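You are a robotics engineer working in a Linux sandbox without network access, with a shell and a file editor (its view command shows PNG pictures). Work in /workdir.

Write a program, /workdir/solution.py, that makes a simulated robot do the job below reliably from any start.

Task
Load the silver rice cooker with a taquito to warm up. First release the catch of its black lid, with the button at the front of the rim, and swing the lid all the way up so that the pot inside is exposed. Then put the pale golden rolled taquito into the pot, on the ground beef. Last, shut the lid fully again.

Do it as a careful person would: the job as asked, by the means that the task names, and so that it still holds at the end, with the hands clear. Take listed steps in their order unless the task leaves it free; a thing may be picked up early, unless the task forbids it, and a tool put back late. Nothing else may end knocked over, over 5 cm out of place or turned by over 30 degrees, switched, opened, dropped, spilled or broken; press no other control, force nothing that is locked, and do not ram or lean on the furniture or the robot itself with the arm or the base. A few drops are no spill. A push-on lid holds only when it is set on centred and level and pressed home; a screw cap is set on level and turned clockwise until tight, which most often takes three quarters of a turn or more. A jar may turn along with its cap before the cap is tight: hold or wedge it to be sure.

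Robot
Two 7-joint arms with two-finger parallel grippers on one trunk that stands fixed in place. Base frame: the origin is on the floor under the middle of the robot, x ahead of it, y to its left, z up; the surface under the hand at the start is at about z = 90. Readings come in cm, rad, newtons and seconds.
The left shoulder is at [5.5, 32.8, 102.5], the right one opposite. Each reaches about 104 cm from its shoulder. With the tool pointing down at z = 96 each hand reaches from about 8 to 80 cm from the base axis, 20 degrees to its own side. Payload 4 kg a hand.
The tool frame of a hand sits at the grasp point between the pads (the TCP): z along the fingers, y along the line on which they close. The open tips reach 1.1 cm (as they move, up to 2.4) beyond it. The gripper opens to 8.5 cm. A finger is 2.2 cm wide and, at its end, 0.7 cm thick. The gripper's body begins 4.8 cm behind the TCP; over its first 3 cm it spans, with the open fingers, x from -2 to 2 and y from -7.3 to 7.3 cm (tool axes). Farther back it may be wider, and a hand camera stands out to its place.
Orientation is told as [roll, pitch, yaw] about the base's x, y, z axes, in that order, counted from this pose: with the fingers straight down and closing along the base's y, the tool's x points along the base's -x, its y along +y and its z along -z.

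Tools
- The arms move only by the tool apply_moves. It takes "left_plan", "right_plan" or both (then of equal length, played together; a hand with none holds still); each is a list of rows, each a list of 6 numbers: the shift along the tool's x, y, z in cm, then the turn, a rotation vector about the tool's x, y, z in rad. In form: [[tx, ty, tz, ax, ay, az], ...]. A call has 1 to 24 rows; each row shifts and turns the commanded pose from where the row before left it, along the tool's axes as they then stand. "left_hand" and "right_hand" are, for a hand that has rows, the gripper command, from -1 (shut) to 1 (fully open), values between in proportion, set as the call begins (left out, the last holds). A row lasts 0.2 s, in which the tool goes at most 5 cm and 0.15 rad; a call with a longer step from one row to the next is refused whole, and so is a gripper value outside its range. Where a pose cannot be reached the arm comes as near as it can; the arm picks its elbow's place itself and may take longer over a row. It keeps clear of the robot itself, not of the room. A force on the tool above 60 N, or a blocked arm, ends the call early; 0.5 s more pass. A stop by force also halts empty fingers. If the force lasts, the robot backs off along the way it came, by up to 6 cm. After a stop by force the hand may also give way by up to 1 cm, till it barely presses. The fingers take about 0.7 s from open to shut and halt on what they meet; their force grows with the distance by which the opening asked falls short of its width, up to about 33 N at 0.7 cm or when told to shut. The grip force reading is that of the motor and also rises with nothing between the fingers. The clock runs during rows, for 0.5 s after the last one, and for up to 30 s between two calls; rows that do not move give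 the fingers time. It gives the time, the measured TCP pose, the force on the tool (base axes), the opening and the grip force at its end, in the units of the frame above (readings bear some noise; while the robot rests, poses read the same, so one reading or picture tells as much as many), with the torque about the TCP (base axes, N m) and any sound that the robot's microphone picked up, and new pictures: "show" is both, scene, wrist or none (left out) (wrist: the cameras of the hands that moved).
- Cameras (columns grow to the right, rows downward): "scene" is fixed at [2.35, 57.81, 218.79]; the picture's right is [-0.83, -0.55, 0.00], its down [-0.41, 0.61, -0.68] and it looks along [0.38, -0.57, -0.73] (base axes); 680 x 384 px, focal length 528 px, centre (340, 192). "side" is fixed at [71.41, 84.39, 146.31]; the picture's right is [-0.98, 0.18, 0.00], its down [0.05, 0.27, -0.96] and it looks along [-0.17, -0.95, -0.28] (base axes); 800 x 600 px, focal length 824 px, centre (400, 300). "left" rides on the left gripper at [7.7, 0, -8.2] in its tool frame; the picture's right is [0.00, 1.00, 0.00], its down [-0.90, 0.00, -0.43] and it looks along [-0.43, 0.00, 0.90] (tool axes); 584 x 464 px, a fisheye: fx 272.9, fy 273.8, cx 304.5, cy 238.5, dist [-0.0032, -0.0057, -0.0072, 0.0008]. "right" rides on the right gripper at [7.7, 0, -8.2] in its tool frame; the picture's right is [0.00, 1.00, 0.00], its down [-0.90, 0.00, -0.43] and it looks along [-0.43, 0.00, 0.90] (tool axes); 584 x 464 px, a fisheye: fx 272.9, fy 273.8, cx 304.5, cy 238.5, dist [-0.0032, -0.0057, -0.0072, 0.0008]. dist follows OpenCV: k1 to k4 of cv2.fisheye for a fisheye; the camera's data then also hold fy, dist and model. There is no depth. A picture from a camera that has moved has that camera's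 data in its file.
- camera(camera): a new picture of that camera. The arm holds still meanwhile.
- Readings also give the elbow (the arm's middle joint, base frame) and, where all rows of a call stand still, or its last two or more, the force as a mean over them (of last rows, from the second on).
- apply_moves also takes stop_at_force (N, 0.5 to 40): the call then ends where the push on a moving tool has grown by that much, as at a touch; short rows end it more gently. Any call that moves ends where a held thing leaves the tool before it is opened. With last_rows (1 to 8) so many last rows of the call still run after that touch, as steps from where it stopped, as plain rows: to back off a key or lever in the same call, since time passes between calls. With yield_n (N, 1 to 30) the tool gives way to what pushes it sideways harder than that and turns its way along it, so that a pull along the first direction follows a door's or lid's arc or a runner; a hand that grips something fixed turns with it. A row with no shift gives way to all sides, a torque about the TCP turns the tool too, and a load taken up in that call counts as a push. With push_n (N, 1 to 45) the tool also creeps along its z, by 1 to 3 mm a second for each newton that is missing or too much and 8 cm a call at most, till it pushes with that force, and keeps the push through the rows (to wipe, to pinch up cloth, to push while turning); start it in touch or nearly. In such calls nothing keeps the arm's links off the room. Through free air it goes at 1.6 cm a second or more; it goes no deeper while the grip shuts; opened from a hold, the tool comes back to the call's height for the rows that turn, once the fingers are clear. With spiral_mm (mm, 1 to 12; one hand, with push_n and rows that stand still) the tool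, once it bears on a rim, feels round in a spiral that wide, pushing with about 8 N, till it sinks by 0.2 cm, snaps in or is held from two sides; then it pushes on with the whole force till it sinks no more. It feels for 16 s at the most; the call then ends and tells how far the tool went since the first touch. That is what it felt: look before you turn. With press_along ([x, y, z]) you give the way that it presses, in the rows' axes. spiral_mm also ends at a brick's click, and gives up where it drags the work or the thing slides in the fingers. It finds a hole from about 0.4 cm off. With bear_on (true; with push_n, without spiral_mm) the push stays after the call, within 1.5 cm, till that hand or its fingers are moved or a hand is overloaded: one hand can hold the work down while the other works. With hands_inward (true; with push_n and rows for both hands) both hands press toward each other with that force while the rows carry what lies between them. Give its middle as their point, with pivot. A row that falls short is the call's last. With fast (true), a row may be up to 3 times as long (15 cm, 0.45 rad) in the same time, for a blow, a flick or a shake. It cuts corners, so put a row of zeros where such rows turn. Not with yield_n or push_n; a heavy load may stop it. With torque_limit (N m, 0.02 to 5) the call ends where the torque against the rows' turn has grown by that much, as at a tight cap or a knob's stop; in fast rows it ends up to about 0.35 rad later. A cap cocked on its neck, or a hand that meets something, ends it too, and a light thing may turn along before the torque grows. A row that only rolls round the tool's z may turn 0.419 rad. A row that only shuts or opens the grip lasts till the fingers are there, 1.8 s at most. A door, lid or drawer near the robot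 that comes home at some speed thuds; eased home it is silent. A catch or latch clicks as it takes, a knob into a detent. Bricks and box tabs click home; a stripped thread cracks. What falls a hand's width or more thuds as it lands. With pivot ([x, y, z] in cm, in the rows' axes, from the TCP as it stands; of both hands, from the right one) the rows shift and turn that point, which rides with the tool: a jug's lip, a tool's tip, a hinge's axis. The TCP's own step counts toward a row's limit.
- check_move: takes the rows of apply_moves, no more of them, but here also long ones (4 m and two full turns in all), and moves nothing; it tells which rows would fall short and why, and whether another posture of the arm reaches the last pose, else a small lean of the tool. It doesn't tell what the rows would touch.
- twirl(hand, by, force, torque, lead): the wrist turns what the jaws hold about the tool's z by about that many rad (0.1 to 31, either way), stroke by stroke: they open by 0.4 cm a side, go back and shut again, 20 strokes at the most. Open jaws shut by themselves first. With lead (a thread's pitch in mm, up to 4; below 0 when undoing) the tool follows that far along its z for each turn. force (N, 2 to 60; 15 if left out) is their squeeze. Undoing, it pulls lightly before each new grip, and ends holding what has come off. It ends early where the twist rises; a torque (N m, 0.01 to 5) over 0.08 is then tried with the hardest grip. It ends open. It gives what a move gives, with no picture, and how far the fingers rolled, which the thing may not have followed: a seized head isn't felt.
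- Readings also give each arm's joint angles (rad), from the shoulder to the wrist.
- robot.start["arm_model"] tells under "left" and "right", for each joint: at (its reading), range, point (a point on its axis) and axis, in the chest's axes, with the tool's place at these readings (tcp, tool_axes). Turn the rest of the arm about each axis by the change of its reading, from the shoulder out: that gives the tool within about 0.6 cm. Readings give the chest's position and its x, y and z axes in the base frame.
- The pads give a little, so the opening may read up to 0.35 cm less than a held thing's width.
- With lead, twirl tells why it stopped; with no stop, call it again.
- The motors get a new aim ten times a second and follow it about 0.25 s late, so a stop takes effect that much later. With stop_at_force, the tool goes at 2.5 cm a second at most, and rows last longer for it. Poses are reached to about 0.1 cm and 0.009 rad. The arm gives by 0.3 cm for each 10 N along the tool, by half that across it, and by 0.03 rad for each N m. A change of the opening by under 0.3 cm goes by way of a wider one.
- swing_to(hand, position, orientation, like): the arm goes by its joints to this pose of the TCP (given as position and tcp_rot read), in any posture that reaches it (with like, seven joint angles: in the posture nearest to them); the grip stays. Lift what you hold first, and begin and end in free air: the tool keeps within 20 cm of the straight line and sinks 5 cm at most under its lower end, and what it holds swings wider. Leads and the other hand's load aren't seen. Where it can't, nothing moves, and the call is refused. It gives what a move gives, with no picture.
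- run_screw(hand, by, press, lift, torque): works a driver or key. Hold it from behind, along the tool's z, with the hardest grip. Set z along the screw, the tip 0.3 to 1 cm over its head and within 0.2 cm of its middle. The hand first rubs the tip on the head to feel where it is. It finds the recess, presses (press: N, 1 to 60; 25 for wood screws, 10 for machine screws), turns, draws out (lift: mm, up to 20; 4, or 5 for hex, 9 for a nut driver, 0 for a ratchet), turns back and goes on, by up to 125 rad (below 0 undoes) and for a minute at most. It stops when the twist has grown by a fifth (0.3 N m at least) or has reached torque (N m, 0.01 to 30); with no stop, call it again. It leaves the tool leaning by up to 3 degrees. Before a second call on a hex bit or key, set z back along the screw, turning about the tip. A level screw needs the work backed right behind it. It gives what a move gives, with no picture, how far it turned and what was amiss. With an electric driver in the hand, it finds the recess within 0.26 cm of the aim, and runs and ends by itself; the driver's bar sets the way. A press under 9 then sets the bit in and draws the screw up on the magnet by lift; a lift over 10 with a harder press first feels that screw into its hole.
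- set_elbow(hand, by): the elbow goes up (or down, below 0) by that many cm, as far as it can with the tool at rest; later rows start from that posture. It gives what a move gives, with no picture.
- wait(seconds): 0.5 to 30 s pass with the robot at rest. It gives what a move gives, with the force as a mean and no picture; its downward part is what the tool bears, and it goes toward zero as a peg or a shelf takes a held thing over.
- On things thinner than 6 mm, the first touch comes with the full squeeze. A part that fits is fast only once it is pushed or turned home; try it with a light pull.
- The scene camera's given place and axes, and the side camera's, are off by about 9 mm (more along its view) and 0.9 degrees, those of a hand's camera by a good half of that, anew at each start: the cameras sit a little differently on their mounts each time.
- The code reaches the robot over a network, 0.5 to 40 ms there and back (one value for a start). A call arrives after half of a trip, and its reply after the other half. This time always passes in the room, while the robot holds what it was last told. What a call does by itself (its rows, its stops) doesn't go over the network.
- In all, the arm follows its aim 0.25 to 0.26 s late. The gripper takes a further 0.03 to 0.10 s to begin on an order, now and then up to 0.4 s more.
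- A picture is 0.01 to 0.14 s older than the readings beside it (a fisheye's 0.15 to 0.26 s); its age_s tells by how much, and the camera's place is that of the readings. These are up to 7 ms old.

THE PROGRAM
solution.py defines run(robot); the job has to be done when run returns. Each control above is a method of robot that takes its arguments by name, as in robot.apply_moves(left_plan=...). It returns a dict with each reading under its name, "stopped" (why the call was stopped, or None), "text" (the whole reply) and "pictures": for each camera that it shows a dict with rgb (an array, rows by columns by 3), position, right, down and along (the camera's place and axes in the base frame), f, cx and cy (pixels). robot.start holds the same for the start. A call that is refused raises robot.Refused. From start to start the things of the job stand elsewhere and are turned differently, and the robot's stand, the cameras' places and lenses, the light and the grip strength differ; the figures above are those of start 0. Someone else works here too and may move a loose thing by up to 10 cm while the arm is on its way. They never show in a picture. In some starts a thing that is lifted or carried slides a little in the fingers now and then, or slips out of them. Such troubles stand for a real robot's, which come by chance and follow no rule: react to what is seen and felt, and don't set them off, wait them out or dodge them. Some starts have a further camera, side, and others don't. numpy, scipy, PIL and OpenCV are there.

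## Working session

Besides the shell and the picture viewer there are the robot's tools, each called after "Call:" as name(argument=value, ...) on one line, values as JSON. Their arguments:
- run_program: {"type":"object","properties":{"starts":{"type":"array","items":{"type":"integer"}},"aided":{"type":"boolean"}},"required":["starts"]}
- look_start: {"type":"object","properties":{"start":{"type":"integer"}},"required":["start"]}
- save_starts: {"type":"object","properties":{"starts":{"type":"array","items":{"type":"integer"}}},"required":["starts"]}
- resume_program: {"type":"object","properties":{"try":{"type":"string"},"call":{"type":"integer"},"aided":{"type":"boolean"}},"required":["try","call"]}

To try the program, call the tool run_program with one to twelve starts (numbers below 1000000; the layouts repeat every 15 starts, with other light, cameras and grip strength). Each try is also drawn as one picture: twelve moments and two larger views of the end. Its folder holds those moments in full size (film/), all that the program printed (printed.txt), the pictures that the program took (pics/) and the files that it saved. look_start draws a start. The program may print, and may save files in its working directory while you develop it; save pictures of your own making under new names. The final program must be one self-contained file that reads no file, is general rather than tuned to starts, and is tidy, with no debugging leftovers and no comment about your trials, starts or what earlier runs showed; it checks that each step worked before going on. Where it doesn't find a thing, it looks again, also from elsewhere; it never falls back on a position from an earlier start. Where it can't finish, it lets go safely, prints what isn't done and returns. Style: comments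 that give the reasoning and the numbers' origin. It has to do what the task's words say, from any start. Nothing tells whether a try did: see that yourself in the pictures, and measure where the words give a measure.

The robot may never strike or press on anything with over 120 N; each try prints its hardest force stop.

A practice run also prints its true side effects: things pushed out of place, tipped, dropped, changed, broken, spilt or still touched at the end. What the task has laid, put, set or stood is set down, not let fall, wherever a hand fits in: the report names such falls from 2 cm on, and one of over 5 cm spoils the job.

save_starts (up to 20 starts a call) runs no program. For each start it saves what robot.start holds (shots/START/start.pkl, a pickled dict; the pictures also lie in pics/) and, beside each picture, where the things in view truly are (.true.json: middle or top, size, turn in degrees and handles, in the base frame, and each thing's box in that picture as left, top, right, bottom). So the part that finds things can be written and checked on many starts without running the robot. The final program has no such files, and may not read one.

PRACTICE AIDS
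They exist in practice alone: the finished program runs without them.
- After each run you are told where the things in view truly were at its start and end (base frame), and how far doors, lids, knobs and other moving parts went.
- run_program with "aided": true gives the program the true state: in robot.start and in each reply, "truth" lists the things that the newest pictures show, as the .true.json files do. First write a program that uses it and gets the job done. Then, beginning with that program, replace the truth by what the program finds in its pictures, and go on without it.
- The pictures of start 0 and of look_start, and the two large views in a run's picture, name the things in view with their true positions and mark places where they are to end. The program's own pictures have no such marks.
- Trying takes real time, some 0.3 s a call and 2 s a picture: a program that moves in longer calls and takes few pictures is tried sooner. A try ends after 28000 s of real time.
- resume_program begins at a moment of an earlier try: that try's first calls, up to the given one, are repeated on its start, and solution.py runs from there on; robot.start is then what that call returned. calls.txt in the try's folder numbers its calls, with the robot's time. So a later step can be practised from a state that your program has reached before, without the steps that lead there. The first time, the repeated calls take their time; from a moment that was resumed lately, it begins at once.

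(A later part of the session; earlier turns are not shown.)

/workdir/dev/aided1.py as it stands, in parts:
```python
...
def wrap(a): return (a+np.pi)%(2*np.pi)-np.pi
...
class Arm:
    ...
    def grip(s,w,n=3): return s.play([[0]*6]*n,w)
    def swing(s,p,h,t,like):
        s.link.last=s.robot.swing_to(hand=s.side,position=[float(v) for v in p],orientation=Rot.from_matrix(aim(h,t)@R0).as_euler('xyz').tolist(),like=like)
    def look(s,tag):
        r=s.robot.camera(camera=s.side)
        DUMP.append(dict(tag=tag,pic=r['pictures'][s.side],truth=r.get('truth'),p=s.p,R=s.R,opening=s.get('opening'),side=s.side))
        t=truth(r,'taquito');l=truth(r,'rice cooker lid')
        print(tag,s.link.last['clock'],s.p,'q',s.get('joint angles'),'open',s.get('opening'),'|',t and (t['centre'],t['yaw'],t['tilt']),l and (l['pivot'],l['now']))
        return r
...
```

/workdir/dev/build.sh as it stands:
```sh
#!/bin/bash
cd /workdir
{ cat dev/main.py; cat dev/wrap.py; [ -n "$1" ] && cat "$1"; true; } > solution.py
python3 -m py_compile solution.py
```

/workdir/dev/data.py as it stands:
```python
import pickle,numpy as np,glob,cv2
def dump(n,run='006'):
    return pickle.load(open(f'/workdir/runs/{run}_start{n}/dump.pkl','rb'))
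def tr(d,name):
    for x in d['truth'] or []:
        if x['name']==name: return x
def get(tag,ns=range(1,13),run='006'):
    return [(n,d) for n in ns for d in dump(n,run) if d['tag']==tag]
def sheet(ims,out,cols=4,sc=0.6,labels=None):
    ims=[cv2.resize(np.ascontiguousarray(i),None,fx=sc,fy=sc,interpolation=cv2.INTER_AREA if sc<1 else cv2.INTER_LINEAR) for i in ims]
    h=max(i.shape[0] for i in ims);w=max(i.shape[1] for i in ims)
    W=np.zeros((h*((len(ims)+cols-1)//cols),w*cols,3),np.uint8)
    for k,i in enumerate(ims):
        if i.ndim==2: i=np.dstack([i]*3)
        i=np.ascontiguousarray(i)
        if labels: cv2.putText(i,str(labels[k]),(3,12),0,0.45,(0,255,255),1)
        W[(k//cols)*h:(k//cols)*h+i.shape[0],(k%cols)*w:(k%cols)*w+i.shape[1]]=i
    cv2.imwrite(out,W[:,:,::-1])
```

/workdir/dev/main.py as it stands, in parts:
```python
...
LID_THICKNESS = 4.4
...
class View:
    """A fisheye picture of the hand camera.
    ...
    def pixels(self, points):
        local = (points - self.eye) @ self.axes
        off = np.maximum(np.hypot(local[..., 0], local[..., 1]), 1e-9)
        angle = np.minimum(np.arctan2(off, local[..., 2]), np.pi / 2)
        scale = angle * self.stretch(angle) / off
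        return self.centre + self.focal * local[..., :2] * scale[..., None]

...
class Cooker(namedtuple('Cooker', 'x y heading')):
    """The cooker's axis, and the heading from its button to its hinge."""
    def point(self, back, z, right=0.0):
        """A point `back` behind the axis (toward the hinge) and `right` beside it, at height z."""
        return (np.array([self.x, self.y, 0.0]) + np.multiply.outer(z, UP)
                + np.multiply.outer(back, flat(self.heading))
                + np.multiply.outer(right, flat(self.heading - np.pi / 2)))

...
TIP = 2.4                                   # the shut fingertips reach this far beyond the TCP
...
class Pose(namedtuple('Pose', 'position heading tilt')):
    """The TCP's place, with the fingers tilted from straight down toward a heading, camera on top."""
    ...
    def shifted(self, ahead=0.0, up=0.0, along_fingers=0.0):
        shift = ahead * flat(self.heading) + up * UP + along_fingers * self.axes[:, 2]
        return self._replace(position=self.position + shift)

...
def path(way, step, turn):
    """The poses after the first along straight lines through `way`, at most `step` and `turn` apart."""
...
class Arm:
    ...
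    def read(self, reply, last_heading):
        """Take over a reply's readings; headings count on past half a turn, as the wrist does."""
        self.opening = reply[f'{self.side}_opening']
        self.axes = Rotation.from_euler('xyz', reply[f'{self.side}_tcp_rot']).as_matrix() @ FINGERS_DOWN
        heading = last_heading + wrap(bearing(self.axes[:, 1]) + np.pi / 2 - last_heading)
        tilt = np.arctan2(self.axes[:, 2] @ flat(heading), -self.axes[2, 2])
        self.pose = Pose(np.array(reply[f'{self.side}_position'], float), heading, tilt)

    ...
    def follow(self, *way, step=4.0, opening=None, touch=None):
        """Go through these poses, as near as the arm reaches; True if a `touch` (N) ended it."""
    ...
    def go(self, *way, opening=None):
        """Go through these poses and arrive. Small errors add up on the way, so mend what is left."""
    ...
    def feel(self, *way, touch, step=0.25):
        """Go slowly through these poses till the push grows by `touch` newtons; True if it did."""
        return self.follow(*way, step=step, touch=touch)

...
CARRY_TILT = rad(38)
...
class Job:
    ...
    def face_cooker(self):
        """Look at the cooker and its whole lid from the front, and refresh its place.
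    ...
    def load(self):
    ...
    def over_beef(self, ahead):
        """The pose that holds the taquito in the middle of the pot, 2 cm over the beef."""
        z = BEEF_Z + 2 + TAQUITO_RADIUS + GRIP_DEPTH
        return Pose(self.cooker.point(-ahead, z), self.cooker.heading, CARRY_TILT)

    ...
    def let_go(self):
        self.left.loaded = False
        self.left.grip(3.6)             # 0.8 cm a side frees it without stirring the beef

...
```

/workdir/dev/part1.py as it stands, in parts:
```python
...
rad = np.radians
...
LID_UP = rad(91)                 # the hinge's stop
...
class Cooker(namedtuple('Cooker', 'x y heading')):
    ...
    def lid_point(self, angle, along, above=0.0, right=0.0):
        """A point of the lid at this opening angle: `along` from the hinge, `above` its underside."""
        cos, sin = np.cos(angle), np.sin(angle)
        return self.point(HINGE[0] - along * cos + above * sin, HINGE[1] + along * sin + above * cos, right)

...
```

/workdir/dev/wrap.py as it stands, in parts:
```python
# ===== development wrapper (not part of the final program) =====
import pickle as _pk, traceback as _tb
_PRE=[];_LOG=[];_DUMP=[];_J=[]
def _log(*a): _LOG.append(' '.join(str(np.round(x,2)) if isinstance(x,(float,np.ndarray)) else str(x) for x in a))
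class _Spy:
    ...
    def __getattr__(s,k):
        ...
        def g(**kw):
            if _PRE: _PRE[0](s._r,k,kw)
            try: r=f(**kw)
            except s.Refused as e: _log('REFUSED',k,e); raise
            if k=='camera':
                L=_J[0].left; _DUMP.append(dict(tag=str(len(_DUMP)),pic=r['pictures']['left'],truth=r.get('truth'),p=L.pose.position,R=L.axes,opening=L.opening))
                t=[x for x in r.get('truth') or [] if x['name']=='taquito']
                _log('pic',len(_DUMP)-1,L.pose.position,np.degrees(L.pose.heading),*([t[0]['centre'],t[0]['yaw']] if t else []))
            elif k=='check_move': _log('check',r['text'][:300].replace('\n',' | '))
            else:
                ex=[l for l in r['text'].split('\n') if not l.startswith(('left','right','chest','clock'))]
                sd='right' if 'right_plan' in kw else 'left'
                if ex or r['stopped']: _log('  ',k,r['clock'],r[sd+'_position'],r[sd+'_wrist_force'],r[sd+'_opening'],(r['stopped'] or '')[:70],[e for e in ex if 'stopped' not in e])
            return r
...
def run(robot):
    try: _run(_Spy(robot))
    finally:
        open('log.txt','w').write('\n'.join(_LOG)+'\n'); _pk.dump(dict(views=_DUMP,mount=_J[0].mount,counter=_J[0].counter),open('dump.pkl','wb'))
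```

View /workdir/m0.png

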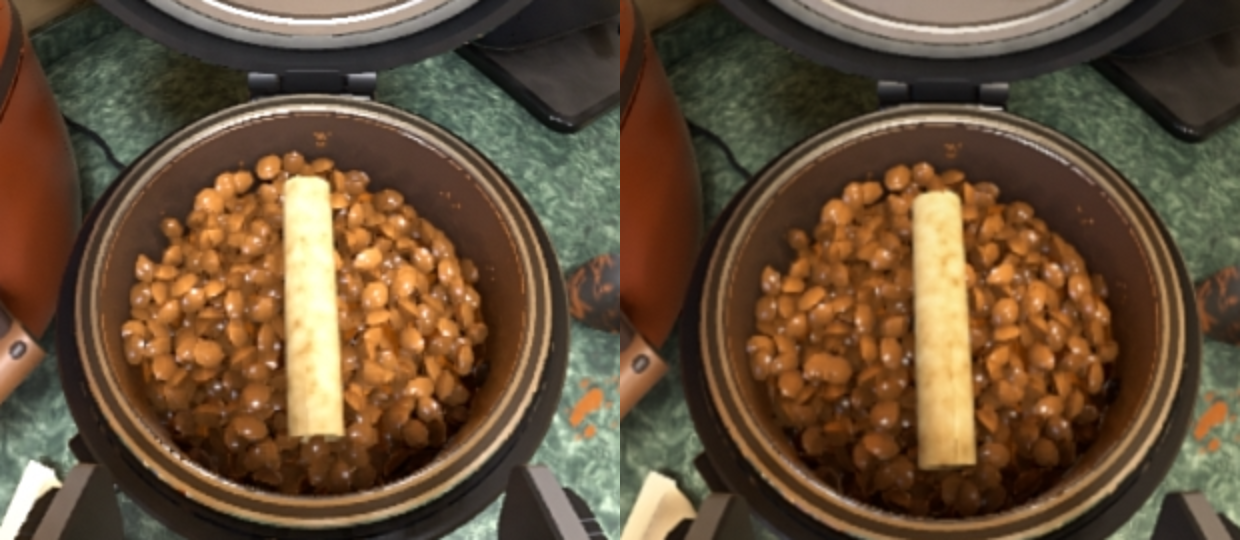

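View /workdir/runs/017_start11/film.png

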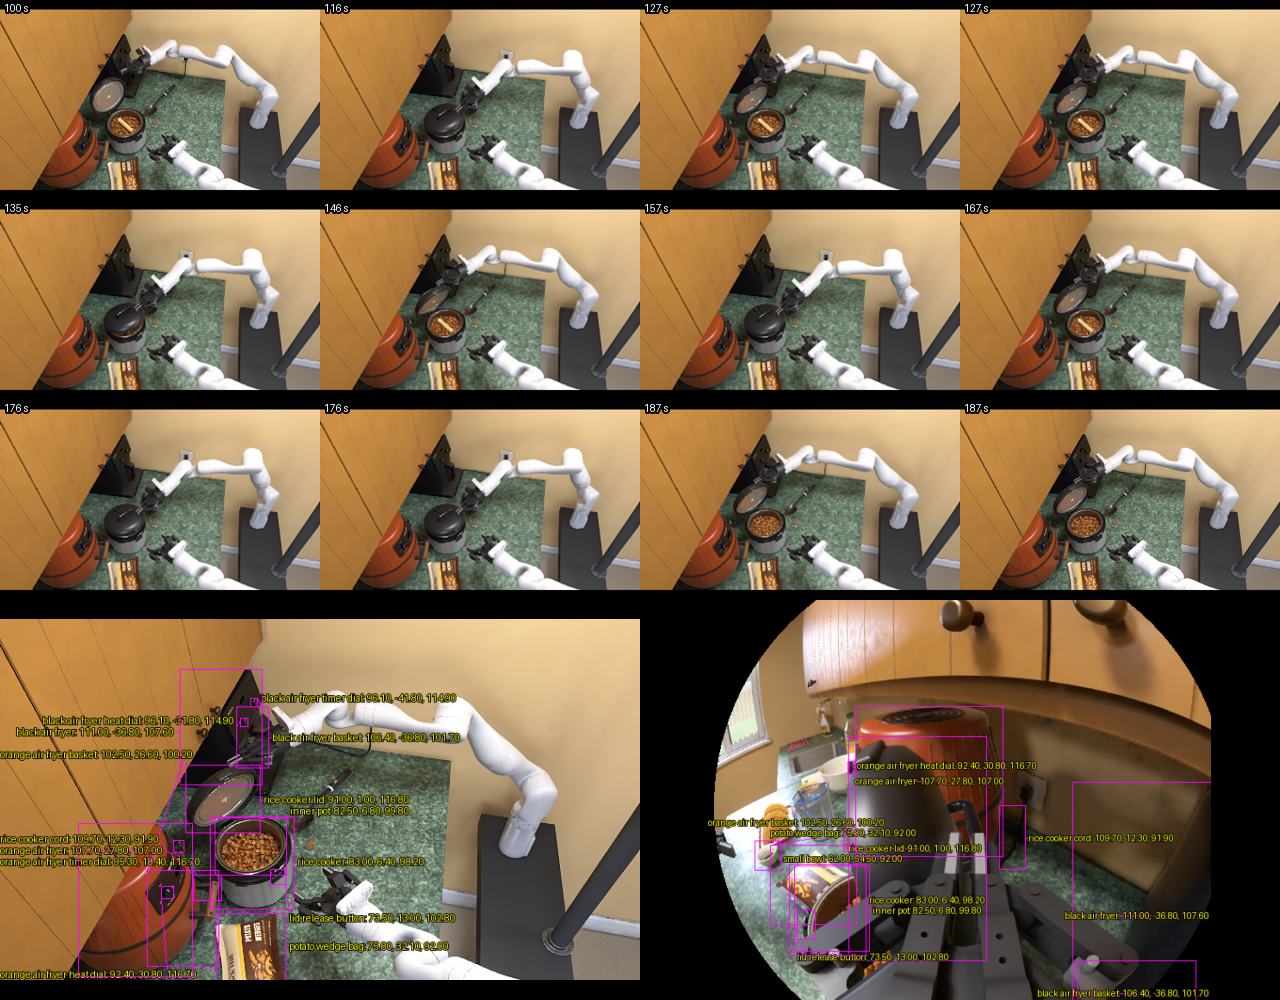

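```bash
cd /workdir; stat -c '%y %n' runs/01[5-7]_start11/{solution.py,calls.txt} runs/017_start11/pics/*.png runs/017_start11/film/0[019]* | cut -c12-19,36-; cat runs/017_start11/calls.txt | tail -22 | tr '\n' ';'; cat > dev/v1.py <<'E'
import sys; sys.path.insert(0,'dev')
from data import *
from main import *
D=pickle.load(open('runs/014_start11/dump.pkl','rb')); d=D['views']
ck=Cooker(82.6,6.75,-0.6)
ims=[]
for k in (6,15):
    v=View(d[k]['pic'],D['mount'],D['counter'])
    o=np.linspace(-9,9,450); a,b=np.meshgrid(o,-o)
    P=ck.point(b.ravel(),np.full(a.size,102.3),a.ravel())
    px=v.pixels(P).astype(np.float32).reshape(450,450,2)
    ims.append(cv2.remap(d[k]['pic']['rgb'],px[...,0],px[...,1],cv2.INTER_CUBIC))
sheet(ims,'m0.png',2,1.2)
E
python3 dev/v1.py
```

```text
12:12:12 runs/015_start11/solution.py
12:23:01 runs/016_start11/solution.py
12:40:09 runs/017_start11/solution.py
00:00:00 runs/015_start11/calls.txt
00:00:00 runs/016_start11/calls.txt
00:00:00 runs/017_start11/calls.txt
00:00:00 runs/017_start11/pics/093_left.png
00:00:00 runs/017_start11/pics/100_left.png
00:00:00 runs/017_start11/pics/107_left.png
00:00:00 runs/017_start11/pics/114_left.png
00:00:00 runs/017_start11/film/00_100s.png
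00:00:00 runs/017_start11/film/01_116s.png
00:00:00 runs/017_start11/film/09_176s.png
66 90.6 s camera;67 93.0 s apply_moves;68 99.9 s swing_to;69 101.4 s apply_moves;70 103.8 s apply_moves;71 105.3 s apply_moves;72 116.9 s wait;73 118.2 s apply_moves;74 118.2 s camera;75 127.0 s apply_moves;76 136.4 s wait;77 137.7 s apply_moves;78 137.7 s camera;79 146.8 s wait;80 148.2 s apply_moves;81 157.1 s apply_moves;82 157.1 s camera;83 166.7 s apply_moves;84 177.2 s wait;85 178.0 s apply_moves;86 178.0 s camera;87 187.4 s apply_moves;
```

View /workdir/m0.png

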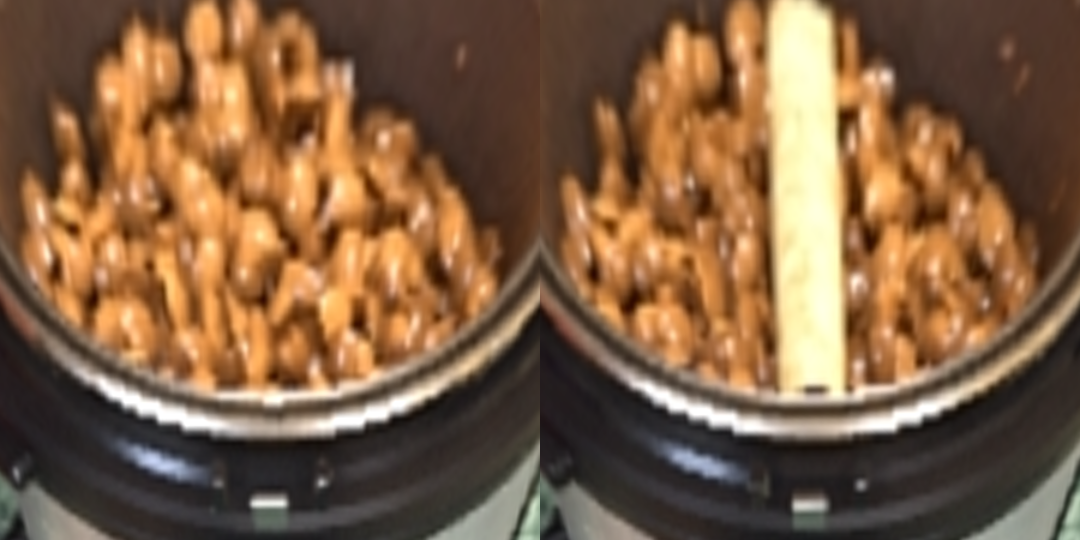

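```bash
cd /workdir; python3 - <<'E'
import json,glob
t={}
for n in range(15):
    for f in glob.glob(f'shots/{n}/**/*.true.json',recursive=True):
        j=json.load(open(f)); j=j if isinstance(j,list) else j.get('things',j)
        for x in j:
            if x['name']=='taquito': t[n]=tuple(x['centre'][:2])
print(t); open('dev/layouts.py','w').write('_LAY=%r\n'%t)
E
python3 - <<'E'
w=open('/workdir/dev/wrap.py').read()
if 'time as _tm' not in w:
    w=w.replace('import pickle as _pk,','import time as _tm, pickle as _pk,')
    w=w.replace("            try: r=f(**kw)\n","            t0=_tm.time()\n            try: r=f(**kw)\n")
    w=w.replace("_log('REFUSED',k,e); raise\n","_log('REFUSED',k,e,'wall',round(_tm.time()-t0)); raise\n            if 'clock' in r: _WALL.append((k[0],r['clock'],round(_tm.time()-t0,1)))\n")
    w=w.replace("_PRE=[];","_WALL=[];_PRE=[];")
    w=w.replace("*([t[0]['centre'],t[0]['yaw']] if t else [])","*([t[0]['centre'],t[0]['yaw'],'tilt',t[0]['tilt']] if t else [])")
    w=w.replace("        open('log.txt','w')","        open('wall.txt','w').write(repr(_WALL)); open('log.txt','w')")
    open('/workdir/dev/wrap.py','w').write(w)
E
{ cat dev/layouts.py; cat <<'E'
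_VAR={1:(None,0,0),2:(None,0,0),3:(105.6,0,0),5:(105.6,0,0),6:(106.2,0,0),7:(106.2,0,0),8:(105.6,-3,0),9:(105.6,3,0),10:(105.6,0,25),12:(105.6,0,-25)}
_lay=Job.lay
def _layout(s):
    for _ in range(1):
        t=[x for x in s.robot.start['truth'] if x['name']=='taquito'][0]['centre']
    return min(_LAY,key=lambda n:np.hypot(_LAY[n][0]-t[0],_LAY[n][1]-t[1]))
def _lay2(s,ahead):
    z,side,turn=_VAR[_layout(s)]; _log('INJ',_layout(s),z,side,turn)
    if z is None: return _lay(s,ahead)
    over=s.over_beef(ahead)
    over=Pose(s.cooker.point(0,over.position[2],side),s.cooker.heading+rad(turn),CARRY_TILT).shifted(-ahead)
    s.left.go(over)
    s.left.feel(over.shifted(up=z-over.position[2]),touch=2.5,step=0.2)
    s.look()
    s.let_go(); s.left.go(over.shifted(-1.3,3.5))
Job.lay=_lay2
def _shut(s):
    s.face_cooker(); right,cooker=s.right,s.cooker
    def tips_at(angle, above, beside, tilt):
        return Pose(cooker.lid_point(angle, 16.5, above, beside), cooker.heading + rad(80), tilt).shifted(along_fingers=-TIP)
    level, behind = rad(87), LID_THICKNESS + 1.6
    arc = [tips_at(rad(a), LID_THICKNESS, 5.5, rad(60 + 0.3 * a)) for a in range(80, 0, -10)]
    right.grip(0); right.swing(tips_at(LID_UP, -10, 14, level), like=[0.4, 0.5, 0.7, 1.8, -2.1, 1.3, 2.1])
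    right.go(tips_at(LID_UP, behind, 13, level)); right.follow(tips_at(LID_UP, behind, 5.5, level),step=2); s.look()
    for k in range(6):
        right.follow(*arc,step=1.6); right.follow(*arc[::-1][1:],step=1.6); s.look()
Job.shut_lid=_shut
E
} > dev/x1.py; dev/build.sh dev/x1.py
```

```text
{0: (37.0, -26.6), 1: (30.9, -1.4), 2: (42.1, 10.3), 3: (43.0, 17.0), 4: (35.5, 2.9), 5: (39.7, 5.4), 6: (50.8, 15.2), 7: (54.3, 15.5), 8: (41.7, -8.8), 9: (27.1, -0.4), 10: (54.8, 5.7), 11: (51.7, 3.3), 12: (37.1, 11.7), 13: (39.5, -12.6), 14: (42.6, -11.7)}
```

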